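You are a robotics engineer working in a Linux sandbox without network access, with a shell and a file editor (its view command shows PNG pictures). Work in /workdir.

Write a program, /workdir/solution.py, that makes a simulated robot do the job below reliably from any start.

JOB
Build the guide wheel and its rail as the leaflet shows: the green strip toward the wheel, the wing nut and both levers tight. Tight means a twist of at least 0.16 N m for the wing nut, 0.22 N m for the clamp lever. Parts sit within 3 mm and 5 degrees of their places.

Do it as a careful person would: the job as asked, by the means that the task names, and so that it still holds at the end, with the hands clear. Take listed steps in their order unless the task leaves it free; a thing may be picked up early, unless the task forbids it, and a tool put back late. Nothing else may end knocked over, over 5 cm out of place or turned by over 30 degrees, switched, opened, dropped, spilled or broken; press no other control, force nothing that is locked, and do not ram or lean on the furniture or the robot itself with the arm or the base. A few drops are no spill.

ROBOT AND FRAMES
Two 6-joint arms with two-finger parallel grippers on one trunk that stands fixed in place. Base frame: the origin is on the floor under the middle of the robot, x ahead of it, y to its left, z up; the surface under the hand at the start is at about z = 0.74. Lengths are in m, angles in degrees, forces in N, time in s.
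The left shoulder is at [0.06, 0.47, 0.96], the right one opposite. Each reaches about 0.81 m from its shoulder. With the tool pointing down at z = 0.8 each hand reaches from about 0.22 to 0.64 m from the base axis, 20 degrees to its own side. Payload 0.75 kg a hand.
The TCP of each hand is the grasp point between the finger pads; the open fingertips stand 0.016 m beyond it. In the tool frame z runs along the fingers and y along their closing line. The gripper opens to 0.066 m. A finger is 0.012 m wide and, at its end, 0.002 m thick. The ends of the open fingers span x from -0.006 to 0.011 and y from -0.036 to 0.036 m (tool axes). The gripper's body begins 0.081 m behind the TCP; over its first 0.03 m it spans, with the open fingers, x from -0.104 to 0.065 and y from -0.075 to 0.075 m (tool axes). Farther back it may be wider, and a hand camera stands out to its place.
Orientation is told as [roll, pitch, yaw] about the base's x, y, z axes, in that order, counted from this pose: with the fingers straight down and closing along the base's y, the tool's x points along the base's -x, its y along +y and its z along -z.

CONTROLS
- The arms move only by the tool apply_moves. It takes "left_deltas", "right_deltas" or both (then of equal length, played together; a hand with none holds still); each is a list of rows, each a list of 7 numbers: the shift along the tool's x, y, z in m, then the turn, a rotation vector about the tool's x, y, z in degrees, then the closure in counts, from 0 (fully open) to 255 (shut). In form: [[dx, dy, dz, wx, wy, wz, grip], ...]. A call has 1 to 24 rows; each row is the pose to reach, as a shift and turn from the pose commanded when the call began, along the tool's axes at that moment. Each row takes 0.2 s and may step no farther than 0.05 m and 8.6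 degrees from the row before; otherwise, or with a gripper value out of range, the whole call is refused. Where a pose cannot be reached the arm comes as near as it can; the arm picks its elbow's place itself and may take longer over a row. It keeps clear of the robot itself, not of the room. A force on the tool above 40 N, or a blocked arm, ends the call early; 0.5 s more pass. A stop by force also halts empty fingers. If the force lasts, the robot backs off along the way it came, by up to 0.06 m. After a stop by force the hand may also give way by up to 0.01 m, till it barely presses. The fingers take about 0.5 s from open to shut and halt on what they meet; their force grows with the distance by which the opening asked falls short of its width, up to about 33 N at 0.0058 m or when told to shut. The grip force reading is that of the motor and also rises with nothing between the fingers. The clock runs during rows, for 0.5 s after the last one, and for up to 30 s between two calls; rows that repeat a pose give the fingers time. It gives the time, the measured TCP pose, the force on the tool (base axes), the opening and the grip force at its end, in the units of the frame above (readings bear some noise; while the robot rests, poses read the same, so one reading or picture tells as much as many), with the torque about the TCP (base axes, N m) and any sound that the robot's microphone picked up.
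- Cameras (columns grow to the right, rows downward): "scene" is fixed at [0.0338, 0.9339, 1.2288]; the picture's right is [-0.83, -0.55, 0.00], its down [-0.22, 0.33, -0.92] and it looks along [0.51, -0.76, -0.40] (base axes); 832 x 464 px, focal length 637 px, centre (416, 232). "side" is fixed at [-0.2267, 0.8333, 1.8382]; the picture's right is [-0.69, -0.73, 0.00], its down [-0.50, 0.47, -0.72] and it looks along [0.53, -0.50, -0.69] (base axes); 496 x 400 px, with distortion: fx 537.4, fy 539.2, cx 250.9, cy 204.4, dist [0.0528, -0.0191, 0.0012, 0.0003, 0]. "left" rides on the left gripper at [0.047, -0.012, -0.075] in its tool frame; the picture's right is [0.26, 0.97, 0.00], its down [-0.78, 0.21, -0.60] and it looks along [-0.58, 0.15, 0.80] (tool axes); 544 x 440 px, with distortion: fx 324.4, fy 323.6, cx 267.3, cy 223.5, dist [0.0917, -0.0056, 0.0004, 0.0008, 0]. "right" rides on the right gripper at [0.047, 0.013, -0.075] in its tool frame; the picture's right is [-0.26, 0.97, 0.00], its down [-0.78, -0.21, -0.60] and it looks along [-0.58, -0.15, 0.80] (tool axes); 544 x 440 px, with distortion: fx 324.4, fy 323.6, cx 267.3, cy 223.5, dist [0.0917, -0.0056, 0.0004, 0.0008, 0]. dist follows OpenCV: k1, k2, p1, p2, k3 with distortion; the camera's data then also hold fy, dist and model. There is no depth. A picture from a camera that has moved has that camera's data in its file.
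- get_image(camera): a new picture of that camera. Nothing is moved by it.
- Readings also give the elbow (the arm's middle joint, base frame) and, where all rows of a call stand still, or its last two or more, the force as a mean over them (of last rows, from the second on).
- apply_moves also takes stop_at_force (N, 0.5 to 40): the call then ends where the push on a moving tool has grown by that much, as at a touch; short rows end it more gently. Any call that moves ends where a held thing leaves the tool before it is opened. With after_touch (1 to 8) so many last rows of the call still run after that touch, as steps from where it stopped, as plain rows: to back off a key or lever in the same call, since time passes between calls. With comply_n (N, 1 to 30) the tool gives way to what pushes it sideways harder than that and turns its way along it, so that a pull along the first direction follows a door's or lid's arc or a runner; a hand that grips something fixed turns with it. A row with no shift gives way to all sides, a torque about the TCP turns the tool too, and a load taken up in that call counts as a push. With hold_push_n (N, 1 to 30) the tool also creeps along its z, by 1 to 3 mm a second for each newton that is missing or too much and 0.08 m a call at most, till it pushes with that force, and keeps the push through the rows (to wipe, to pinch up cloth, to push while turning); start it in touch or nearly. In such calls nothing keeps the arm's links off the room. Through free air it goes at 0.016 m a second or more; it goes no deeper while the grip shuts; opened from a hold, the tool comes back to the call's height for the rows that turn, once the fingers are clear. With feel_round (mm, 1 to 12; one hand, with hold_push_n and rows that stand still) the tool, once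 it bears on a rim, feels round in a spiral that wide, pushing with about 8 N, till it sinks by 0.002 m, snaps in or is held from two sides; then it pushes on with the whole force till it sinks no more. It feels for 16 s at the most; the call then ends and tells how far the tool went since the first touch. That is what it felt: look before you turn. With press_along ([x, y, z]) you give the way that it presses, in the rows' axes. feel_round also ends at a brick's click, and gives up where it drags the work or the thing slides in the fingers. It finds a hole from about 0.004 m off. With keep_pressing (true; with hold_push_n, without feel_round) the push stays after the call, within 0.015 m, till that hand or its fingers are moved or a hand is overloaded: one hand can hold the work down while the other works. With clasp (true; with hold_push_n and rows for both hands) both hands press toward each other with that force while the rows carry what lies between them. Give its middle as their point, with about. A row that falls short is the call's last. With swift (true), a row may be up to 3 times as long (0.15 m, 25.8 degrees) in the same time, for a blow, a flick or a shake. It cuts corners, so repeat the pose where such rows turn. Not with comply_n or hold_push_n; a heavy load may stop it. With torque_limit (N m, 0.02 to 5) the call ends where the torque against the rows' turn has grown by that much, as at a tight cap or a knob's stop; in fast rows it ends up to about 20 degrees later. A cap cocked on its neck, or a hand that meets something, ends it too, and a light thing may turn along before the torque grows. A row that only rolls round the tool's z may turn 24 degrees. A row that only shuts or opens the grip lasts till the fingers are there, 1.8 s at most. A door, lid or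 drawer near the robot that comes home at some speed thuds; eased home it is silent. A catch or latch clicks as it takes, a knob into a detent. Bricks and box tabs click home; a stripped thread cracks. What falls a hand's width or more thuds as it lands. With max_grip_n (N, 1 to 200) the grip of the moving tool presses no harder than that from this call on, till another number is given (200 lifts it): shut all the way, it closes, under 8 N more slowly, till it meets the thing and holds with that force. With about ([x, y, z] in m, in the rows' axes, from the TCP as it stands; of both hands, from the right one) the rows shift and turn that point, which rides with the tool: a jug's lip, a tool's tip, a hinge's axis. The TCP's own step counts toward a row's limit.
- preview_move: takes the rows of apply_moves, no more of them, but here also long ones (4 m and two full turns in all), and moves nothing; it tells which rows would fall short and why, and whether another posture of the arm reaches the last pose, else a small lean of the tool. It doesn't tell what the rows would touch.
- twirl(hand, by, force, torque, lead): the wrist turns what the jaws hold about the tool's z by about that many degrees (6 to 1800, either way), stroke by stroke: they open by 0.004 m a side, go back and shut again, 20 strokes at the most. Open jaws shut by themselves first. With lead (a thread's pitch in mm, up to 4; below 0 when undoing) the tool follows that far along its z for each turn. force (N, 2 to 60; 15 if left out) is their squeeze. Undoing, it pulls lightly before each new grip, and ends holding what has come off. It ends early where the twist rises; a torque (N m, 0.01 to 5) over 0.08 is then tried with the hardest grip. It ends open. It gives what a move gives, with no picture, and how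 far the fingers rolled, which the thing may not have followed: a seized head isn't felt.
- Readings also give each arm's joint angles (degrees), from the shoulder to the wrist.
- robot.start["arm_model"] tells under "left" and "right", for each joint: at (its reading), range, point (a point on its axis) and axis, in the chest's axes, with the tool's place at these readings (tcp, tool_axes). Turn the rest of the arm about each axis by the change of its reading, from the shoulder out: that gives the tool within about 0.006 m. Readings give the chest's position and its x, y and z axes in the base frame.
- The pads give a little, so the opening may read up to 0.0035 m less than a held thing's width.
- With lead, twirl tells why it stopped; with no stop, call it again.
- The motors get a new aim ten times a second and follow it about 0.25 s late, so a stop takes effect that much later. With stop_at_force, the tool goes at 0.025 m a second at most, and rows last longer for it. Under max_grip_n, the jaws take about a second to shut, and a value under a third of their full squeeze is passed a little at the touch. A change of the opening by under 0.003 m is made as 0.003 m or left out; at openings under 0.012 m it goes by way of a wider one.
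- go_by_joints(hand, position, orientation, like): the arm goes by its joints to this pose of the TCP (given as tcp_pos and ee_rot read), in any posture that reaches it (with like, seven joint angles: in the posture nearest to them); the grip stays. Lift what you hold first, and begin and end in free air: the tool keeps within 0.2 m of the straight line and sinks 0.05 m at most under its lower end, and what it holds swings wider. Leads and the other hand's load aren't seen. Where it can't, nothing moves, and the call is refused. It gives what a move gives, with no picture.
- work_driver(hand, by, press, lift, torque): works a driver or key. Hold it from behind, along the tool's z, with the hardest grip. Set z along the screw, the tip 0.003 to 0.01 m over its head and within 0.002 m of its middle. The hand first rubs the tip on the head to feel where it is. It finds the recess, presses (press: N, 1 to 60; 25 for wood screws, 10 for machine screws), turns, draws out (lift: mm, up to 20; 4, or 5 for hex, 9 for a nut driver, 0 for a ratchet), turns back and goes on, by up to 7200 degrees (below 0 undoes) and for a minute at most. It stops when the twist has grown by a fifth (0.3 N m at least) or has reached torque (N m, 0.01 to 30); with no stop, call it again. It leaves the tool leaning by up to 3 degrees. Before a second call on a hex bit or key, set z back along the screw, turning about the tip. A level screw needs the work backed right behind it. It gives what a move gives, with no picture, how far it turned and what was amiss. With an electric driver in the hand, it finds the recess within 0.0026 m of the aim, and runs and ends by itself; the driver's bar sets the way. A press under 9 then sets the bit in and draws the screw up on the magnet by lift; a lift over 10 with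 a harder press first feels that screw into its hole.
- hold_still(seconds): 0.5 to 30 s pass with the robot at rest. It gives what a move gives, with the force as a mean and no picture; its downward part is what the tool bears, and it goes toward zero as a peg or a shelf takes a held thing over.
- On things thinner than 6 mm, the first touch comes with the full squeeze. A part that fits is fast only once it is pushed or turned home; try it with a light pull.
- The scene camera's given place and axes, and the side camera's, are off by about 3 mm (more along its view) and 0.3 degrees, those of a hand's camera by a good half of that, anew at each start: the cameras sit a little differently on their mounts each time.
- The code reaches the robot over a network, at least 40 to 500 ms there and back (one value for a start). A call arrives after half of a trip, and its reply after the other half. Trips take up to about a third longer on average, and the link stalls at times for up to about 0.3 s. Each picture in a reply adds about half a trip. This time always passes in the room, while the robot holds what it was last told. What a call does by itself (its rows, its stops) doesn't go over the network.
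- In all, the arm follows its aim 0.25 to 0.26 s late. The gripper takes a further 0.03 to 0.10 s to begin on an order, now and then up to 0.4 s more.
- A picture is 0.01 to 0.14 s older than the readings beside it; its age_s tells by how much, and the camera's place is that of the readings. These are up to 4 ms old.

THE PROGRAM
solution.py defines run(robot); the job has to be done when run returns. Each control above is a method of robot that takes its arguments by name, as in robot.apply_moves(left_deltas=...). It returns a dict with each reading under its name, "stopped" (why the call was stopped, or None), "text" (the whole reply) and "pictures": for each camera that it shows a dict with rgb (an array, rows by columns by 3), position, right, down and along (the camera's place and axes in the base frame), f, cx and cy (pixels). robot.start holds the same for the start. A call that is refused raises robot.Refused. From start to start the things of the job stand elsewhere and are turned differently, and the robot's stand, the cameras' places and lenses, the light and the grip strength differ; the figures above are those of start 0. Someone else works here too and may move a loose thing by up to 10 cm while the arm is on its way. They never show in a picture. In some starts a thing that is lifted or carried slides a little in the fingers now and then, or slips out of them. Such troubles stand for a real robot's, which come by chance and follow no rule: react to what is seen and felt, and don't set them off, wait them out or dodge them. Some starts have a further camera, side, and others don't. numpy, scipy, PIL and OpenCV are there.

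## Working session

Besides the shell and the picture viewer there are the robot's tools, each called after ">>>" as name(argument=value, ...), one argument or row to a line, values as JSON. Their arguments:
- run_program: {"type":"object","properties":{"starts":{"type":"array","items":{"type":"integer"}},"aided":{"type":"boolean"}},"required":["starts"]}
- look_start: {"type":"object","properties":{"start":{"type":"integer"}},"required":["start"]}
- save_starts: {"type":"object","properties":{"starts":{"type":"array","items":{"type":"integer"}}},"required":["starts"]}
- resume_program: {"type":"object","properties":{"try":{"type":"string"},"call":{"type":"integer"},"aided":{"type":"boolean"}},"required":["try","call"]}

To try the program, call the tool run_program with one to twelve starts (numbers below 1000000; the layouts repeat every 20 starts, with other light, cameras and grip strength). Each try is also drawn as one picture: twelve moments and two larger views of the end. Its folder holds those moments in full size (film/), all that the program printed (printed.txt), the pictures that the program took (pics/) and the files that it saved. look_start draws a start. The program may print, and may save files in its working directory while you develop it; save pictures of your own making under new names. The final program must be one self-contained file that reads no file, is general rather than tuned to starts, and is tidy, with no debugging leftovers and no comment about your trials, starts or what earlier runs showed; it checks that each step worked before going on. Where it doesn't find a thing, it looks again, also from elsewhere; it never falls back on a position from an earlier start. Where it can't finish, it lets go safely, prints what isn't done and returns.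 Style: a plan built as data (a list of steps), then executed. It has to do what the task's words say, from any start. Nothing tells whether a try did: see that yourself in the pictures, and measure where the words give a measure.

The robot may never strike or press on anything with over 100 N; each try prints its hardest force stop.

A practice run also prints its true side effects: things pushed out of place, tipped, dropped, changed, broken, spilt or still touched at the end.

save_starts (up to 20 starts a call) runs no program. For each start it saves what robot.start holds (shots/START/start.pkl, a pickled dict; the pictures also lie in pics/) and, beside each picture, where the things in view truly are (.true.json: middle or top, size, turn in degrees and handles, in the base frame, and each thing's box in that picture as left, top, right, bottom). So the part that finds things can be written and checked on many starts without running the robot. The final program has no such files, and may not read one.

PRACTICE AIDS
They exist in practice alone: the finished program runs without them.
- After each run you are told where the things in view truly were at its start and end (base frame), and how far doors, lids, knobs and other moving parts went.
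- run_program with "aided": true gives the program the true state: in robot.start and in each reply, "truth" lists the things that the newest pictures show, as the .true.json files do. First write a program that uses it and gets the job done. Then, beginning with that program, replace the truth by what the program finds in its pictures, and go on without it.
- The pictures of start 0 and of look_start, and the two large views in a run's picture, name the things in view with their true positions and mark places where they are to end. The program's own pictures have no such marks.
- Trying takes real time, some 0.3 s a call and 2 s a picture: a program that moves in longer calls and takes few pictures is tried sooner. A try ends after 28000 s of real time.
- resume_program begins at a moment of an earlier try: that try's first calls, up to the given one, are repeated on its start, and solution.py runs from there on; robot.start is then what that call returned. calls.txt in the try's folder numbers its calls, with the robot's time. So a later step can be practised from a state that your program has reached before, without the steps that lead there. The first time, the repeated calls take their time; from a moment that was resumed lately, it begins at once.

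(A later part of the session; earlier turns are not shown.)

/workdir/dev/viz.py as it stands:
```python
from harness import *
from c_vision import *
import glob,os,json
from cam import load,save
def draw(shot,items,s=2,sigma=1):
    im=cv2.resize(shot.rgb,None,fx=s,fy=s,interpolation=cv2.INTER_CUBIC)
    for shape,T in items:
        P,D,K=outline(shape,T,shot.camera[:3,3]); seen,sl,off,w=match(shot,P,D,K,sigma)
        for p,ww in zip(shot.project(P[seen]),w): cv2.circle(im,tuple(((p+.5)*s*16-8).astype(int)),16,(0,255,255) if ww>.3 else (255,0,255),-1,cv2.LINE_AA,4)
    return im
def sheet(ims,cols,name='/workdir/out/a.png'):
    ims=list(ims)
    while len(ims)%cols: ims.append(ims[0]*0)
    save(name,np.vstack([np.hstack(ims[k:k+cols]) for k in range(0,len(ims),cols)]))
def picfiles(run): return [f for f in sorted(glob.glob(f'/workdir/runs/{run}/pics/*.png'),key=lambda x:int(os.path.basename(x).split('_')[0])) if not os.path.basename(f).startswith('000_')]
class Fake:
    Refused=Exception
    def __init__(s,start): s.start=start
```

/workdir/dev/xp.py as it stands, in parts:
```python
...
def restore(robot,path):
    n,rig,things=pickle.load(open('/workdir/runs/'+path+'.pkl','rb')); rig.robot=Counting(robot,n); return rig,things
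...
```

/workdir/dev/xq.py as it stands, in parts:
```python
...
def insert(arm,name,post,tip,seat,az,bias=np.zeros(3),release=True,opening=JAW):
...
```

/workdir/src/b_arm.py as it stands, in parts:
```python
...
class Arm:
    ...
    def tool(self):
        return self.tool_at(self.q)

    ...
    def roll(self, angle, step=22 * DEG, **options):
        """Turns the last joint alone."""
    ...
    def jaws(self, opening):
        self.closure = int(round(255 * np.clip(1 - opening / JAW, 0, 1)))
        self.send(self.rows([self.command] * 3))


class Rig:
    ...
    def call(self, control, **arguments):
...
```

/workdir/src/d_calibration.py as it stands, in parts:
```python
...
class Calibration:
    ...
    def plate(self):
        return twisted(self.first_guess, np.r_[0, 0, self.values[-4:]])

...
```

View /workdir/out/a.png

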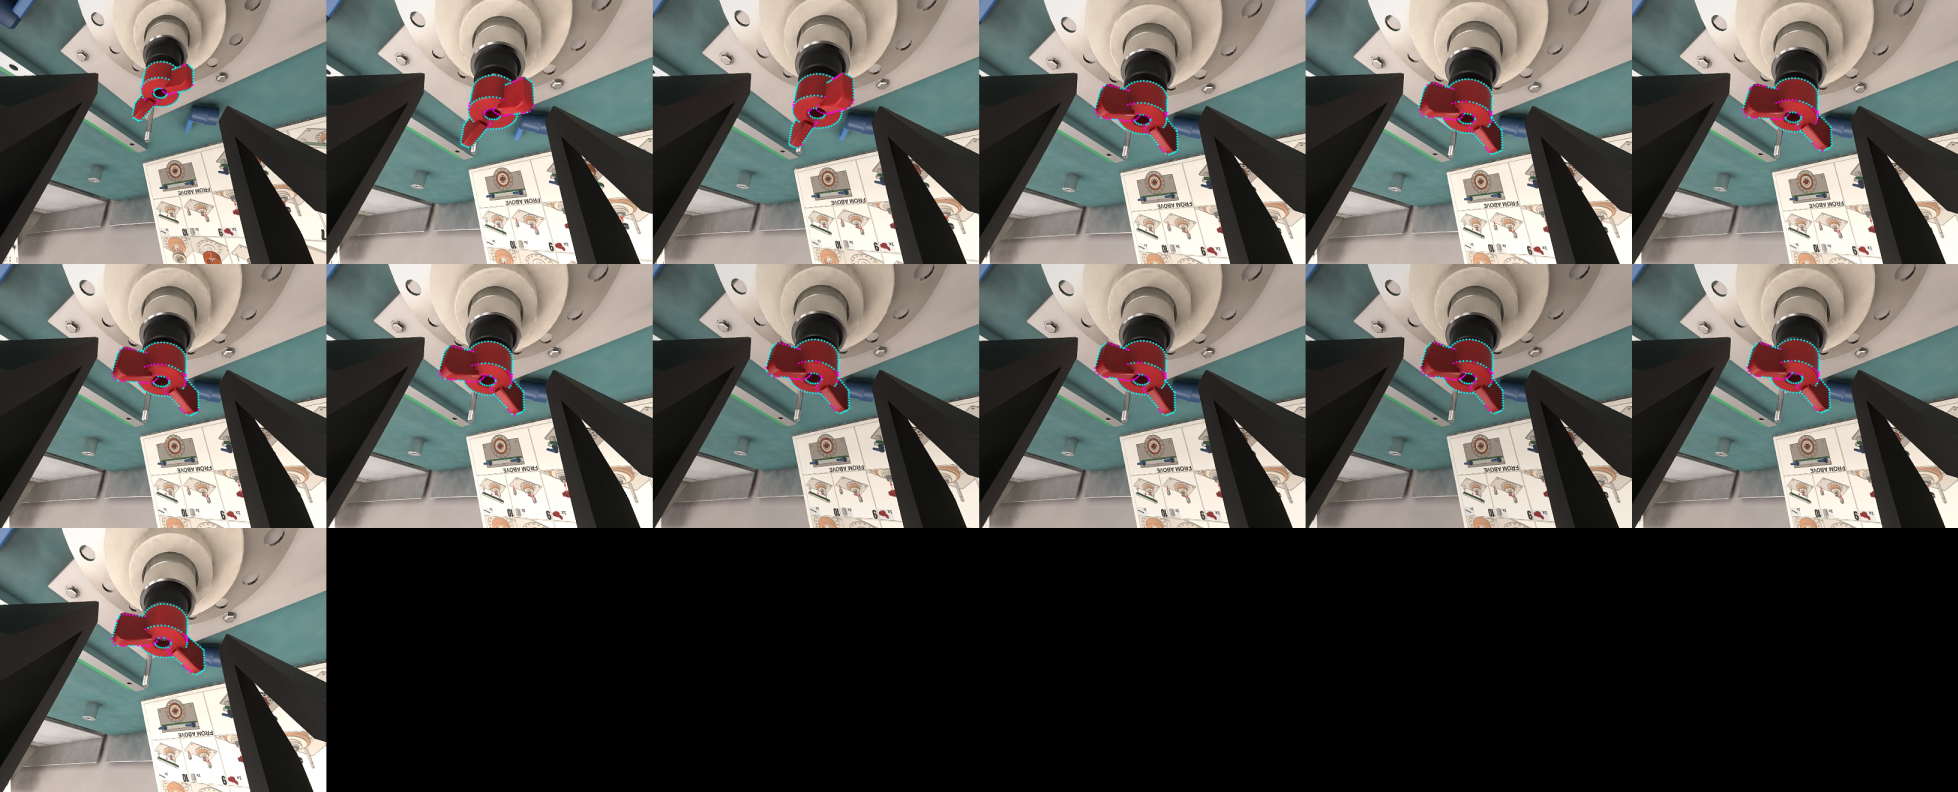

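```bash
cd /workdir; cat > solution.py <<'E'
import sys; sys.path.insert(0,'/workdir/dev')
from xq import *
def run(robot):
    rig,th=restore(robot,'016_start6/tight'); cal=th['cal']; axle=cal.plate[:3,3]; arm=rig.arms['left']
    def tz(): return arm.torque@arm.tool[:3,2]
    r=rig.call('get_image',camera='scene'); t=r.get('truth'); print([x for x in (t['things'] if isinstance(t,dict) else t) if 'nut' in x['name']], [k for k in t] if isinstance(t,dict) else '')
    def nut():
        t=rig.call('get_image',camera='scene')['truth']; return [(x['yaw'],x['centre'][2]) for x in (t['things'] if isinstance(t,dict) else t) if 'nut' in x['name']]
    arm.roll(-15*DEG); arm.jaws(JAW); arm.roll(-180*DEG); arm.jaws(.033)
    for i in range(26):
        s=arm.roll(3*DEG,1.5*DEG); r=rig.robot.last
        print('%.1f %.1f'%(arm.aim[5]/DEG,arm.q[5]/DEG),'tz %.2f'%tz(),r['left_force'],r['left_grip_width'],r['left_finger_force'],s,nut(),(arm.tool[:3,3]*1e3).round(1),[l for l in r['text'].split('\n') if 'sound' in l or 'heard' in l or 'crack' in l])
        if abs(tz())>1.5: break
    print(r['text'][:300])
E
```

```text
(no output)
```

>>> resume_program(
  try="016_start6",
  call=449,
  aided=true,
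)

```text
start 6: the program ran to its end; ended at 754 s after 41 calls; force stops 0; side effects: gw nut is still touched; picture: runs/017_start6/film.png
truly, at the start (base frame, m): bronze bush middle [0.538, -0.392, 0.747], turned -93.0 degrees; wheel disc middle [0.343, 0.253, 0.765], turned -130.0 degrees; wheel tyre middle [0.548, 0.269, 0.758], turned -176.0 degrees; wheel hub middle [0.673, 0.432, 0.759], turned -154.0 degrees; ball bearing middle [0.367, -0.364, 0.748], turned -95.0 degrees; black spacer middle [0.391, 0.467, 0.746], turned 11.0 degrees; guide rail middle [0.487, -0.24, 0.748], turned -2.0 degrees; post sleeve middle [0.658, -0.442, 0.761], turned -178.0 degrees; post sleeve middle [0.463, -0.376, 0.761], turned -100.0 degrees; wing nut middle [0.489, 0.461, 0.752], turned 56.0 degrees; clamp lever middle [0.331, -0.134, 0.752], turned 89.0 degrees; clamp lever middle [0.612, -0.079, 0.752], turned -42.0 degrees
truly, at the end (base frame, m): wheel disc middle [0.43, -0.01, 0.803], turned -147.0 degrees; wheel tyre middle [0.544, 0.271, 0.758], turned -175.0 degrees; wheel hub middle [0.43, -0.01, 0.803], turned 158.0 degrees; ball bearing middle [0.43, -0.01, 0.836], turned -62.0 degrees; black spacer middle [0.43, -0.01, 0.85], turned -40.0 degrees; guide rail middle [0.487, -0.24, 0.748], turned -2.0 degrees; post sleeve middle [0.658, -0.442, 0.761], turned -178.0 degrees; post sleeve middle [0.463, -0.376, 0.761], turned -100.0 degrees; wing nut middle [0.43, -0.01, 0.869], turned 6.0 degrees; clamp lever middle [0.331, -0.134, 0.752], turned 89.0 degrees; clamp lever middle [0.612, -0.079, 0.752], turned -42.0 degrees; leaflet middle [0.802, -0.094, 0.873], turned -91.0 degrees
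[{'name': 'wing nut', 'centre': [0.43, -0.01, 0.869], 'size': [0.048, 0.024, 0.025], 'yaw': 23.0, 'tilt': 0, 'foot_top_z': [0.857, 0.882]}] 
-35.4 -36.1 tz -0.12 [-2.1, 2.5, -0.3] 0.0325 0.1 None [(23.0, 0.869)] [425.6  -8.8 879.2] []
-32.4 -33.4 tz -0.04 [1.3, -0.5, 0.2] 0.0329 0.1 None [(23.0, 0.869)] [425.3  -9.2 879.4] []
-29.4 -30.7 tz -0.09 [-0.5, 1.7, -1.4] 0.0333 1.4 None [(23.0, 0.869)] [425.5  -9.7 879.8] []
-26.4 -27.4 tz -0.08 [5.9, -8.7, 1.9] 0.0329 0.9 None [(23.0, 0.869)] [426.2 -10.8 880.3] []
-23.4 -24.8 tz -0.22 [0.5, -1.6, -0.8] 0.0333 1.6 None [(22.0, 0.869)] [425.4 -11.5 881.2] []
-20.4 -21.9 tz -0.18 [0.3, -1.2, -0.1] 0.0333 2.4 None [(21.0, 0.869)] [425.8 -11.8 881.5] []
-17.4 -19.6 tz -0.33 [2.9, -4.3, 0.8] 0.0336 3.0 None [(19.0, 0.869)] [425.8 -11.9 881.7] []
-14.4 -16.6 tz -0.23 [0.7, -2.3, 0.1] 0.0336 2.8 None [(17.0, 0.869)] [425.8 -11.8 881.8] []
-11.4 -13.9 tz -0.35 [1.2, -2.6, 1.2] 0.0336 2.7 None [(15.0, 0.869)] [425.8 -11.9 882.1] []
-8.4 -10.7 tz -0.37 [0.2, -1.3, 1.0] 0.0339 4.0 None [(13.0, 0.869)] [425.2 -12.  882.1] []
-5.4 -7.1 tz -0.22 [-0.9, -0.8, 0.9] 0.0347 5.8 None [(12.0, 0.869)] [424.3 -11.7 881.8] []
-2.4 -4.8 tz -0.31 [4.2, -7.9, 5.7] 0.035 7.1 None [(11.0, 0.869)] [423.8 -11.6 881.5] []
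0.6 -2.0 tz -0.43 [6.3, -8.4, 5.3] 0.0353 7.0 None [(9.0, 0.869)] [423.6 -11.7 881.3] []
3.6 0.9 tz -0.47 [5.0, -7.5, 4.5] 0.0353 6.9 None [(6.0, 0.869)] [423.4 -11.6 881. ] []
6.6 2.1 tz -0.66 [-3.1, 0.2, 1.6] 0.0353 6.8 None [(6.0, 0.869)] [423.2 -11.6 880.9] []
9.6 2.9 tz -1.02 [-5.4, 2.4, -0.1] 0.0353 7.6 None [(6.0, 0.869)] [423.  -11.3 880.7] []
12.6 3.3 tz -1.43 [-0.4, -4.2, 1.2] 0.0353 7.8 None [(6.0, 0.869)] [422.8 -11.2 880.7] []
15.6 4.1 tz -1.80 [-4.3, 0.7, 0.9] 0.0357 8.2 None [(6.0, 0.869)] [422.7 -11.2 880.8] []
clock: 753.0
left_tcp_pos: [0.4263, -0.008, 0.8814]
left_ee_rot: [-0.4, -20.5, -55.3]
left_force: [-4.3, 0.7, 0.9]
left_torque: [-0.01, 0.34, 1.82]
left_grip_width: 0.0357
left_finger_force: 8.2
left_joint angles: [52.1, 41.3, 0.0, 63.7, 1.8, 54.6, -4.1]
left_elbow: [0.2089, 0.2789, 1.1462]
right_tc
```

```bash
cd /workdir; d=$(ls -d runs/* | tail -1); echo $d; cut -c1-290 $d/printed.txt | head -8
```

```text
runs/017_start6
[{'name': 'wing nut', 'centre': [0.43, -0.01, 0.869], 'size': [0.048, 0.024, 0.025], 'yaw': 23.0, 'tilt': 0, 'foot_top_z': [0.857, 0.882]}] 
-35.4 -36.1 tz -0.12 [-2.1, 2.5, -0.3] 0.0325 0.1 None [(23.0, 0.869)] [425.6  -8.8 879.2] []
-32.4 -33.4 tz -0.04 [1.3, -0.5, 0.2] 0.0329 0.1 None [(23.0, 0.869)] [425.3  -9.2 879.4] []
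-29.4 -30.7 tz -0.09 [-0.5, 1.7, -1.4] 0.0333 1.4 None [(23.0, 0.869)] [425.5  -9.7 879.8] []
-26.4 -27.4 tz -0.08 [5.9, -8.7, 1.9] 0.0329 0.9 None [(23.0, 0.869)] [426.2 -10.8 880.3] []
-23.4 -24.8 tz -0.22 [0.5, -1.6, -0.8] 0.0333 1.6 None [(22.0, 0.869)] [425.4 -11.5 881.2] []
-20.4 -21.9 tz -0.18 [0.3, -1.2, -0.1] 0.0333 2.4 None [(21.0, 0.869)] [425.8 -11.8 881.5] []
-17.4 -19.6 tz -0.33 [2.9, -4.3, 0.8] 0.0336 3.0 None [(19.0, 0.869)] [425.8 -11.9 881.7] []
```

```bash
cd /workdir; ls; ls runs | tail; wc -l src/* dev/*.py; cat src/a_base.py
```

```text
dev
out
pics
runs
shots
solution.py
src
start0
010_start0
011_start0
012_start0
012_start3
012_start6
013_start6
014_start6
015_start6
016_start6
017_start6
      0 src/__pycache__
    165 src/a_base.py
    210 src/b_arm.py
    189 src/c_vision.py
    121 src/d_calibration.py
     35 src/e_parts.py
     18 dev/an1.py
     19 dev/an2.py
     27 dev/cam.py
     54 dev/dims.py
     29 dev/em1.py
     40 dev/em2.py
     14 dev/em3.py
     34 dev/em4.py
     38 dev/fg1.py
     25 dev/fx1.py
     28 dev/fx2.py
     45 dev/fx3.py
     50 dev/fx4.py
     49 dev/fx5.py
      4 dev/harness.py
     45 dev/kin.py
     44 dev/lib0.py
     42 dev/lib1.py
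     29 dev/pl1.py
     16 dev/pv.py
     14 dev/sheet.py
     20 dev/sv1.py
      7 dev/sv2.py
     23 dev/sv3.py
     88 dev/vis0.py
     18 dev/viz.py
     50 dev/xp.py
     59 dev/xq.py
   1649 total
"""Builds the guide wheel and its rail with two arms, guided by the hand cameras."""
import itertools

import cv2
import numpy as np

MM = 1e-3
DEG = np.pi / 180
UP = np.array([0.0, 0.0, 1.0])
HANDS = ("left", "right")


class Trouble(Exception):
    """A step did not work out."""


# ---------------------------------------------------------------- poses

def rx(a):
    c, s = np.cos(a), np.sin(a)
    return np.array([[1, 0, 0], [0, c, -s], [0, s, c]])


def ry(a):
    c, s = np.cos(a), np.sin(a)
    return np.array([[c, 0, s], [0, 1, 0], [-s, 0, c]])


def rz(a):
    c, s = np.cos(a), np.sin(a)
    return np.array([[c, -s, 0], [s, c, 0], [0, 0, 1]])


def rot(vector):
    return cv2.Rodrigues(np.array(vector, float))[0]


def rotvec(R):
    v = np.array([R[2, 1] - R[1, 2], R[0, 2] - R[2, 0], R[1, 0] - R[0, 1]]) / 2
    sine, cosine = np.linalg.norm(v), (np.trace(R) - 1) / 2
    if cosine < -0.9:
        return cv2.Rodrigues(np.ascontiguousarray(R))[0].ravel()
    return v * np.arctan2(sine, cosine) / max(sine, 1e-12)


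def pose(p=(0, 0, 0), R=np.eye(3)):
    T = np.eye(4)
    T[:3, :3], T[:3, 3] = R, p
    return T


def inv(T):
    return pose(-T[:3, :3].T @ T[:3, 3], T[:3, :3].T)


def put(T, points):
    return np.asarray(points, float) @ T[:3, :3].T + T[:3, 3]


def moved(T, shift):
    return pose(T[:3, 3] + shift, T[:3, :3])


def raised(T, height):
    return moved(T, UP * height)


def twisted(T, twist):
    """T turned about its own origin by twist[:3] and shifted by twist[3:], in base axes."""
    return pose(T[:3, 3] + twist[3:], rot(twist[:3]) @ T[:3, :3])


def twist_to(A, B):
    return np.r_[rotvec(B[:3, :3] @ A[:3, :3].T), B[:3, 3] - A[:3, 3]]


def carried(lever):
    """Maps a twist about one point to the same twist about the point that lies lever from it."""
    M = np.eye(6)
    M[3:, :3] = np.cross(np.eye(3), lever).T
    return M


def unit(v):
    return np.asarray(v, float) / (np.linalg.norm(v, axis=-1, keepdims=True) + 1e-12)


def wrap(angle, period=2 * np.pi):
    return (angle + period / 2) % period - period / 2


def yaw_of(T):
    return np.arctan2(T[1, 0], T[0, 0])


def tilt_of(T):
    return np.arccos(np.clip(T[2, 2], -1, 1))


def spread(turn, shift):
    """Covariance of a twist from standard deviations in degrees and millimetres."""
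    return np.diag(np.r_[np.ones(3) * turn * DEG, np.ones(3) * shift * MM] ** 2)


# ---------------------------------------------------------------- arm geometry

TOOL_DOWN = np.diag([-1.0, 1.0, -1.0])
FLANGE = np.array([[0, 0, 1.0], [0, 1, 0], [-1, 0, 0]])
UPPER_ARM, FOREARM, HAND = np.array([0.05955, 0, 0.3]), 0.3, 0.1997
REACH = 0.598
JOINT_LOW = np.array([-170, -100, -80, -170, -100, -170]) * DEG
JOINT_HIGH = np.array([170, 66, 80, 170, 121, 170]) * DEG
JAW = 0.066
CAMERA_MOUNT = {"left": pose([0.04715, -0.01246, -0.0753], rot([-0.5447, -0.4193, 1.2642])),
                "right": pose([0.04715, 0.01246, -0.0753], rot([-0.4488, -0.5830, 1.7603]))}


def chain(shoulder, q):
    """Tool pose, joint axes and points on them."""
    R1 = rz(q[0])
    R2 = R1 @ ry(q[1])
    R3 = R2 @ ry(q[2])
    R5 = R3 @ rx(q[3]) @ ry(q[4])
    elbow = shoulder + R2 @ UPPER_ARM
    wrist = elbow + FOREARM * R3[:, 0]
    axes = np.array([UP, R1[:, 1], R1[:, 1], R3[:, 0], R5[:, 1], R5[:, 0]])
    points = np.array([shoulder, shoulder, elbow, wrist, wrist, wrist])
    return pose(wrist + HAND * R5[:, 0], R5 @ rx(q[5]) @ FLANGE), axes, points


def jacobian(axes, points, at):
    return np.vstack([axes.T, np.cross(axes, at - points).T])


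def postures(shoulder, T, reach):
    """Both wrist solutions for a tool pose, elbow up; none if it is out of reach."""
    w = T[:3, 3] - HAND * T[:3, 2] - shoulder
    out, span, upper = np.hypot(w[0], w[1]), np.linalg.norm(w), np.linalg.norm(UPPER_ARM)
    if not 0.12 < span < reach:
        return []
    rise = np.arctan2(w[2], out) + np.arccos((upper ** 2 + span ** 2 - FOREARM ** 2) / (2 * upper * span))
    q0 = np.arctan2(w[1], w[0])
    q1 = np.pi / 2 - rise - np.arctan2(UPPER_ARM[0], UPPER_ARM[2])
    q2 = np.arctan2(upper * np.sin(rise) - w[2], out - upper * np.cos(rise)) - q1
    M = (rz(q0) @ ry(q1 + q2)).T @ T[:3, :3] @ FLANGE.T
    q3, q4, q5 = np.arctan2(M[1, 0], -M[2, 0]), np.arccos(np.clip(M[0, 0], -1, 1)), np.arctan2(M[0, 1], M[0, 2])
    return [np.array([q0, q1, q2, q3, q4, q5]), np.array([q0, q1, q2, wrap(q3 + np.pi), -q4, wrap(q5 + np.pi)])]


def weight_arms(axes, points, T):
    """Lever arms that the weights of upper arm, forearm and hand have about each joint."""
    down = np.cross(axes, UP)
    return np.c_[(down @ (points[2] - points[1])) * [1, 1, 0, 0, 0, 0],
                 (down @ (points[3] - points[2])) * [1, 1, 1, 0, 0, 0],
                 down @ (T[:3, 3] - points[3])]


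def euler(R):
    M = R @ TOOL_DOWN
    return np.array([np.arctan2(M[2, 1], M[2, 2]), -np.arcsin(np.clip(M[2, 0], -1, 1)), np.arctan2(M[1, 0], M[0, 0])])


def leaning(azimuth, lean):
    """Tool axes with the fingers closing level and pointing lean away from straight down, toward azimuth."""
    return rz(azimuth) @ ry(-lean) @ TOOL_DOWNwc: src/__pycache__: Is a directory
```

```bash
cd /workdir; cat src/b_arm.py
```

```text
from a_base import *  # DEV


# ---------------------------------------------------------------- moving the arms

# Joint servos: degrees of sag per metre of lever arm, at rest, per N m of load, and their friction band.
SAG = np.array([[0, 0, 0], [-2.6, -2.3, -1.35], [0, -2.0, -0.45], [0, 0, -3.0], [0, 0, -1.05], [0, 0, 0]]) * DEG
SAG_AT_REST = np.array([0, 0.15, 0.12, 0, 0, 0]) * DEG
SOFTNESS = np.array([0.22, 0.35, 0.3, 1.4, 0.8, 1.0]) * DEG
BAND = np.array([0.1, 0.08, 0.3, 0.15, 0.22, 0.15]) * DEG
BAND_UNDER_LOAD = np.array([0, 1.27, 0.3, 0, 0, 0]) * DEG
# What is unknown about an arm: joint zeros, flex under its own weight, and how its camera sits.
UNKNOWN = np.r_[[3 * DEG] * 6, [0.6 * DEG] * 4, [0.2 * DEG] * 3, [1.7 * MM] * 3]


class Arm:
    """One arm: its readings, its calibration, and commands that allow for sag and friction."""

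    def __init__(self, rig, side):
        self.rig, self.side = rig, side
        self.sign = 1 if side == "left" else -1
        start = rig.robot.start
        self.shoulder = np.add(start["chest position"], start["arm_model"][side]["point"][1])
        self.errors = np.zeros(len(UNKNOWN))
        self.trim = np.zeros(6)
        self.way = np.zeros(6)
        self.load = 0.0
        self.closure = 0
        self.held = None
        self.read(start)
        self.aim = self.q.copy()
        self.command = chain(self.shoulder, self.q)[0]

    def read(self, reply):
        """Takes the readings in; the joint angles are refined with the finer pose readings."""
        side, flip = self.side, -self.sign
        a = np.radians(reply[side + "_joint angles"])
        coarse = np.array([flip * a[0], a[1], a[3] - np.pi / 2, flip * a[4], a[5], flip * a[6]])
        roll, pitch, yaw = np.radians(reply[side + "_ee_rot"])
        told = pose(reply[side + "_tcp_pos"], rz(yaw) @ ry(pitch) @ rx(roll) @ TOOL_DOWN)
        T, axes, points = chain(self.shoulder, coarse)
        weight = np.r_[[1 / 8e-4] * 3, [1e4] * 6, [1 / 6e-4] * 6]
        elbow = jacobian(axes, points, points[2])[3:] * [1, 1, 0, 0, 0, 0]
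        A = np.vstack([jacobian(axes, points, T[:3, 3]), elbow, np.eye(6)])
        b = np.r_[twist_to(T, told), reply[side + "_elbow"] - points[2], np.zeros(6)]
        self.q = coarse + np.linalg.lstsq(A * weight[:, None], b * weight, rcond=None)[0]
        self.opening = reply[side + "_grip_width"]
        self.force, self.torque = np.array(reply[side + "_force"]), np.array(reply[side + "_torque"])

    def error_terms(self, q):
        """Maps the first ten unknowns to joint errors."""
        T, axes, points = chain(self.shoulder, q)
        arms = weight_arms(axes, points, T).sum(1)
        return np.c_[np.eye(6), np.diag(arms)[:, 1:5]]

    def true_joints(self, q):
        return q + self.error_terms(q) @ self.errors[:10]

    def tool_at(self, q):
        return chain(self.shoulder, self.true_joints(q))[0]

    @property
    def tool(self):
        return self.tool_at(self.q)

    @property
    def mount(self):
        return twisted(CAMERA_MOUNT[self.side], self.errors[10:])

    def camera_at(self, q):
        """Camera pose at joint readings q, and how it changes with the unknowns."""
        T, axes, points = chain(self.shoulder, self.true_joints(q))
        camera = T @ self.mount
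        by_joints = jacobian(axes, points, camera[:3, 3])
        return camera, np.c_[by_joints @ self.error_terms(q), np.kron(np.eye(2), T[:3, :3])], by_joints

    def solutions(self, T, reach=REACH):
        found = [q - self.error_terms(q) @ self.errors[:10] for q in postures(self.shoulder, T, reach)]
        return [q for q in found if (q > JOINT_LOW).all() and (q < JOINT_HIGH).all()]

    def joints_for(self, T, near, reach=REACH + 4 * MM):
        found = self.solutions(T, reach)
        q = min(found, key=lambda q: np.abs(q - near).sum(), default=None)
        if q is None:
            raise Trouble(f"the {self.side} arm cannot reach a pose")
        return q

    def lead(self, q, way):
        """The pose to command so that joints that travel the given way come to rest at q."""
        T, axes, points = chain(self.shoulder, q)
        arms = weight_arms(axes, points, T)
        borne = self.load * jacobian(axes, points, T[:3, 3])[5]
        band = BAND + BAND_UNDER_LOAD * np.abs(arms.sum(1))
        return q + (SAG * arms).sum(1) + SAG_AT_REST + SOFTNESS * borne + band * way + self.trim

    def go(self, q):
        """Goes by the joints, through free air."""
        self.way = np.sign(q - self.q)
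        self.trim *= np.exp(-np.abs(q - self.aim).sum() / 0.5)
        c = self.lead(q, self.way)
        T, flip = chain(self.shoulder, c)[0], -self.sign
        like = np.degrees([flip * c[0], c[1], 0, c[2] + np.pi / 2, flip * c[3], c[4], flip * c[5]])
        self.rig.call("go_by_joints", hand=self.side, position=T[:3, 3].tolist(),
                      orientation=np.degrees(euler(T[:3, :3])).tolist(), like=like.tolist())
        self.aim, self.command = q.copy(), T

    def through(self, poses):
        """Joint readings for a row of tool poses."""
        path = [self.aim]
        for T in poses:
            path.append(self.joints_for(T, path[-1]))
        return path[1:]

    def line(self, goal, step=20 * MM, turn=6 * DEG):
        """Poses on the straight way from the last aim to goal."""
        start = self.tool_at(self.aim)
        twist = twist_to(start, goal)
        n = int(max(np.linalg.norm(twist[3:]) / step, np.linalg.norm(twist[:3]) / turn)) + 1
        return [twisted(start, twist * (i + 1) / n) for i in range(n)]

    def commands(self, path):
        """Poses to command for a path of joint readings."""
        out, last = [], self.q if len(path) == 1 else self.aim
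        for q in path:
            travel = q - last
            self.way = np.where(np.abs(travel) > 0.02 * DEG, np.sign(travel), self.way)
            out.append(chain(self.shoulder, self.lead(q, self.way))[0])
            last = q
        self.aim = path[-1].copy()
        return out

    def rows(self, commands):
        base, self.command = inv(self.command), commands[-1]
        steps = [base @ T for T in commands]
        return [[*T[:3, 3].tolist(), *np.degrees(rotvec(T[:3, :3])).tolist(), self.closure] for T in steps]

    def play(self, poses, **options):
        return self.rig.play({self: self.through(poses)}, **options)

    def slide(self, goal, step=20 * MM, **options):
        return self.play(self.line(goal, step), **options)

    def send(self, rows, **options):
        stopped = self.rig.call("apply_moves", **{self.side + "_deltas": rows}, **options)["stopped"]
        if stopped:
            self.halted()
        return stopped

    def halted(self):
        """After a stop the command is taken to be where the arm has got to."""
        self.aim, self.command = self.q.copy(), chain(self.shoulder, self.lead(self.q, self.way))[0]

    def nudge(self, shifts, **options):
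        """Shifts the command through a row of offsets, with its orientation kept."""
        return self.send(self.rows([moved(self.command, shift) for shift in shifts]), **options)

    def roll(self, angle, step=22 * DEG, **options):
        """Turns the last joint alone."""
        count = int(abs(angle) / step) + 1
        for first in range(0, count, 24):
            turns = np.arange(1, min(24, count - first) + 1) * angle / count
            self.command = self.command @ pose(R=rz(turns[-1]))
            self.aim[5] += turns[-1]
            stopped = self.send([[0, 0, 0, 0, 0, float(turn / DEG), self.closure] for turn in turns], **options)
            if stopped:
                return stopped
        return None

    def settle(self, goal, within=0.5 * MM, point=(0, 0, 0), tries=3):
        """Corrects in free air till the given point of the tool is plumb with where goal wants it."""
        for _ in range(tries):
            miss = (put(goal, point) - put(self.tool, point)) * [1, 1, 0]
            if np.linalg.norm(miss) < within:
                break
            self.nudge([miss])
        return put(goal, point) - put(self.tool, point)

    def jaws(self, opening):
        self.closure = int(round(255 * np.clip(1 - opening / JAW, 0, 1)))
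        self.send(self.rows([self.command] * 3))


class Rig:
    """The robot's controls, with both arms kept up to date."""

    def __init__(self, robot):
        self.robot = robot
        self.arms = {side: Arm(self, side) for side in HANDS}

    def call(self, control, **arguments):
        try:
            reply = getattr(self.robot, control)(**arguments)
        except self.robot.Refused as refusal:
            raise Trouble(f"{control} was refused: {refusal}") from None
        if "left_tcp_pos" in reply:
            for arm in self.arms.values():
                arm.read(reply)
        return reply

    def play(self, paths, **options):
        """Plays joint paths of equal length together; tells why they were stopped, if they were."""
        commands = {arm: arm.commands(path) for arm, path in paths.items()}
        for i in range(0, max(map(len, paths.values())), 24):
            rows = {arm.side + "_deltas": arm.rows(poses[i:i + 24]) for arm, poses in commands.items()}
            stopped = self.call("apply_moves", **rows, **options)["stopped"]
            if stopped:
                for arm in paths:
                    arm.halted()
                return stopped
        return None
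```

```bash
cd /workdir; cat src/c_vision.py
```

```text
from b_arm import *  # DEV


# ---------------------------------------------------------------- pictures and edge models

# Points of one finger in tool axes, y counted from its inner face: tip corners, inner edge, outer edge.
FINGER = np.array([[8.8, 0, 15.9], [-1.0, -0.2, 15.6], [-24.3, 6.2, -50], [8.8, 1.5, 15.9], [17.8, 22.4, -30]]) * MM
RED, DARK = (1, 0, 0), (-0.4, -0.4, -0.4)
KNUCKLE = np.array([[19, 60, -60], [-28, 60, -60], [-28, 7, -60], [25, 28, -42]]) * MM


class Shot:
    """A picture with its camera's pose and lens, and the pixels that the fingers hide."""

    def __init__(self, picture, camera=None):
        self.rgb = np.ascontiguousarray(picture["rgb"])
        self.image = cv2.GaussianBlur(self.rgb.astype(np.float32), (0, 0), 0.7)
        self.hidden = np.zeros(self.rgb.shape[:2], np.uint8)
        self.focal = np.array([picture["f"], picture.get("fy", picture["f"])], float)
        self.centre = np.array([picture["cx"], picture["cy"]], float)
        self.lens = np.array(picture.get("dist", np.zeros(5)), float)
        if camera is None:
            u, _, v = np.linalg.svd(np.array([picture["right"], picture["down"], picture["along"]], float).T)
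            camera = pose(picture["position"], u @ v)
        self.camera = camera

    def project(self, points):
        """Pixels of points; those behind the camera or far aside land outside the picture."""
        local = put(inv(self.camera), points)
        xy = local[..., :2] / np.maximum(local[..., 2:], 1e-4)
        xy /= np.maximum(np.linalg.norm(xy, axis=-1, keepdims=True) / 2.5, 1)
        x, y, r = xy[..., 0], xy[..., 1], (xy ** 2).sum(-1)
        k1, k2, p1, p2, k3 = self.lens
        bent = np.stack([2 * p1 * x * y + p2 * (r + 2 * x * x), p1 * (r + 2 * y * y) + 2 * p2 * x * y], -1)
        return (xy * (1 + r * (k1 + r * (k2 + r * k3)))[..., None] + bent) * self.focal + self.centre

    def hide_fingers(self, tool, opening):
        for side in (1, -1):
            corners = (np.vstack([FINGER, KNUCKLE]) + [0, opening / 2, 0]) * [1, side, 1]
            steps = np.linspace(0, 1, 12)[:, None, None, None]
            pixels = self.project(put(tool, corners * steps + corners[:, None] * (1 - steps)))
            cv2.fillConvexPoly(self.hidden, cv2.convexHull(pixels.reshape(-1, 2).round().astype(np.int32)), 1)
        self.hidden = cv2.dilate(self.hidden, np.ones((7, 7), np.uint8))

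    def colours(self, pixels):
        """Colours at a two-dimensional array of pixels, and which of them are in view."""
        u, v = pixels[..., 0].astype(np.float32), pixels[..., 1].astype(np.float32)
        return (cv2.remap(self.image, u, v, cv2.INTER_LINEAR, borderMode=cv2.BORDER_REPLICATE),
                cv2.remap(self.hidden, u, v, cv2.INTER_NEAREST, borderValue=1) == 0)

    def edges_near(self, pixels, normals, keys, sigma):
        """Offsets along the normals to the places where the key colours fall off, and how clear they are."""
        span = np.ceil(3 * sigma.max()) + 2
        steps = np.arange(-span, span + 0.1, 0.5)
        lines = pixels[:, None] + steps[:, None] * normals[:, None]
        aside = 1.5 * normals[:, None, ::-1] * [1, -1]
        colour, seen = self.colours(lines)
        colour = (colour + self.colours(lines + aside)[0] + self.colours(lines - aside)[0]) / 3
        level = np.einsum("nlc,nc->nl", colour, keys)
        fall, steps = level[:, :-2] - level[:, 2:], steps[2:-2]
        before, here, after = fall[:, :-2], fall[:, 1:-1], fall[:, 2:]
        peak = (here >= before) & (here > after) & (here > 1.5) & seen[:, 1:-3] & seen[:, 3:-1]
        merit = peak * here * np.exp(-0.5 * (steps / (1.5 * sigma[:, None])) ** 2)
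        best = np.arange(len(pixels)), merit.argmax(1)
        a, b, c = before[best], here[best], after[best]
        offset = steps[best[1]] + 0.25 * (a - c) / np.minimum(a - 2 * b + c, -1e-6)
        found = merit[best] > 0
        return np.where(found, offset, 0), found * np.minimum(b / 8, 1)


def circle(radius, corners=72):
    a = np.arange(corners) * 2 * np.pi / corners
    return radius * np.c_[np.cos(a), np.sin(a)]


def rectangle(x0, x1, y0, y1):
    return np.array([[x0, y0], [x1, y0], [x1, y1], [x0, y1]], float)


class Prism:
    """A convex outline (mm, anticlockwise) drawn out along z, perhaps with bevelled rims and a bore.

    lines maps the names of the edges worth matching to colour weights that make the prism the brighter side.
    """

    def __init__(self, corners, low, high, lines=None, bore=0, bevel=0, crease=90, at=np.eye(4)):
        self.corners = np.array(corners, float) * MM
        self.low, self.high, self.bore, self.bevel = low * MM, high * MM, bore * MM, bevel * MM
        self.keys = {name: key for names, key in (lines or {}).items() for name in names.split()}
        self.crease, self.at = crease * DEG, at
        sides = np.roll(self.corners, -1, 0) - self.corners
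        self.outward = unit(sides)[:, ::-1] * [1, -1]
        self.ends = np.r_[0, np.cumsum(np.linalg.norm(sides, axis=1))]

    def hides(self, points, eye):
        """Which points are hidden from the eye by this prism."""
        points, eye = put(inv(self.at), points), put(inv(self.at), eye)
        rays = eye - points
        normals = np.vstack([np.c_[self.outward, np.zeros(len(self.outward))], UP, -UP])
        room = np.r_[(self.outward * self.corners).sum(1), self.high, -self.low] - 0.2 * MM - points @ normals.T
        rate = rays @ normals.T + 1e-12
        enter = np.where(rate < 0, room / rate, 0).max(1)
        leave = np.where(rate > 0, room / rate, 1).min(1)
        radii = [np.linalg.norm((points + t[:, None] * rays)[:, :2], axis=1) for t in (enter, leave)]
        return (enter < leave) & (np.maximum(*radii) > self.bore)

    def contour(self, spacing):
        """Evenly spaced points round the outline, and the outward normals there."""
        count = max(int(self.ends[-1] / spacing), 24)
        way = (np.arange(count) + 0.5) * self.ends[-1] / count
        closed = np.vstack([self.corners, self.corners[:1]])
        points = np.stack([np.interp(way, self.ends, column) for column in closed.T], 1)
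        return points, self.outward[np.searchsorted(self.ends, way) - 1]

    def edges(self, eye, spacing):
        """Rows of point, direction (with the prism on its left) and colour key, for the edges that face the eye."""
        eye = put(inv(self.at), eye)
        ring = circle(1, max(int(2 * np.pi * self.bore / spacing), 20))
        contours = [(*self.contour(spacing), ("rim", "crease", "foot")), (self.bore * ring, -ring, ("bore", "bore", ""))]
        found = []
        for (base, outward, names), (cap, up) in itertools.product(contours, ((self.high, 1), (self.low, -1))):
            facing, above = ((eye[:2] - base) * outward).sum(1), up * (eye[2] - cap)
            view, along = np.arctan2(facing, above), up * np.c_[-outward[:, 1], outward[:, 0], 0 * facing]
            kinds = ((view + np.pi / 2, (above > 0) & (facing < 0), along),
                     (0 * view + self.crease, (above > 0) & (facing > 0), along),
                     (view - np.pi / 2, (above < 0) & (facing > 0), -along))
            for name, (slope, shown, directions) in zip(names, kinds):
                inset = self.bevel * (np.c_[np.sin(slope), np.cos(slope)] - 1)
                points = np.c_[base + inset[:, :1] * outward, cap + up * inset[:, 1]]
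                found.append((name, points[shown], directions[shown]))
        front = 1 * (((eye[:2] - self.corners) * self.outward).sum(1) > 0)
        count = max(int((self.high - self.low) / spacing), 3)
        heights = np.linspace(self.low + self.bevel, self.high - self.bevel, 2 * count + 1)[1::2]
        changes = np.roll(front, 1) - front
        for i in np.flatnonzero(changes):
            points = np.c_[np.tile(self.corners[i], (count, 1)), heights]
            found.append(("sides", points, np.tile(changes[i] * UP, (count, 1))))
        return np.vstack([np.zeros((0, 9))] + [
            np.c_[put(self.at, points), directions @ self.at[:3, :3].T, np.tile(self.keys[name], (len(points), 1))]
            for name, points, directions in found if name in self.keys])


def outline(shape, T, eye, others=()):
    """Edge points, directions and key colours of a shape at pose T, without what it or other things hide."""
    local = put(inv(T), eye)
    found = []
    for prism in shape:
        rows = prism.edges(local, 0.015 * np.linalg.norm(local))
        for other in shape:
            if other is not prism:
                rows = rows[~other.hides(rows[:, :3], local)]
        found.append(rows)
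    rows = np.vstack(found)
    rows = np.c_[put(T, rows[:, :3]), rows[:, 3:6] @ T[:3, :3].T, rows[:, 6:]]
    for other_shape, place in others:
        for prism in other_shape:
            rows = rows[~prism.hides(put(inv(place), rows[:, :3]), put(inv(place), eye))]
    return rows[:, :3], rows[:, 3:6], rows[:, 6:]


def match(shot, points, directions, keys, sigma):
    """For the model points in view: which they are, pixels per metre across the edge, offsets and weights."""
    pixels = shot.project(points)
    seen = np.flatnonzero(shot.colours(pixels[None])[1][0]) if len(points) else []
    if len(seen) == 0:
        return np.zeros(0, int), np.zeros((0, 3)), np.zeros(0), np.zeros(0)
    pixels = pixels[seen]
    slopes = (shot.project(points[seen, None] + 1e-5 * np.eye(3)) - pixels[:, None]) / 1e-5
    normals = unit(np.einsum("nk,nkp->np", directions[seen], slopes))[:, ::-1] * [-1, 1]
    offset, clear = shot.edges_near(pixels, normals, keys[seen], np.full(len(seen), float(sigma)))
    return seen, np.einsum("np,nkp->nk", normals, slopes), offset, clear / (1 + (offset / sigma) ** 2) ** 2


class Fit:
    """The pose of a shape that matches a picture best, given a guess and its covariance."""

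    def __init__(self, shot, shape, guess, covariance, search, others=(), start=None):
        self.pose, prior = guess if start is None else start, np.linalg.inv(covariance)
        for sigma in np.r_[np.geomspace(max(search, 1), 1, 2 + int(2.5 * np.log(max(search, 1)))), 0.8]:
            points, directions, keys = outline(shape, self.pose, shot.camera[:3, 3], others)
            seen, slopes, offset, weight = match(shot, points, directions, keys, sigma)
            J = np.c_[np.cross(points[seen] - self.pose[:3, 3], slopes), slopes]
            weighted = J.T * weight / max(sigma, 1) ** 2
            self.information = weighted @ J
            self.covariance = np.linalg.inv(self.information + prior)
            step = self.covariance @ (weighted @ offset + prior @ twist_to(self.pose, guess))
            self.pose = twisted(self.pose, step)
        self.count, self.support = len(seen), weight.sum()
        self.score = self.support / max(self.count, 12)
```

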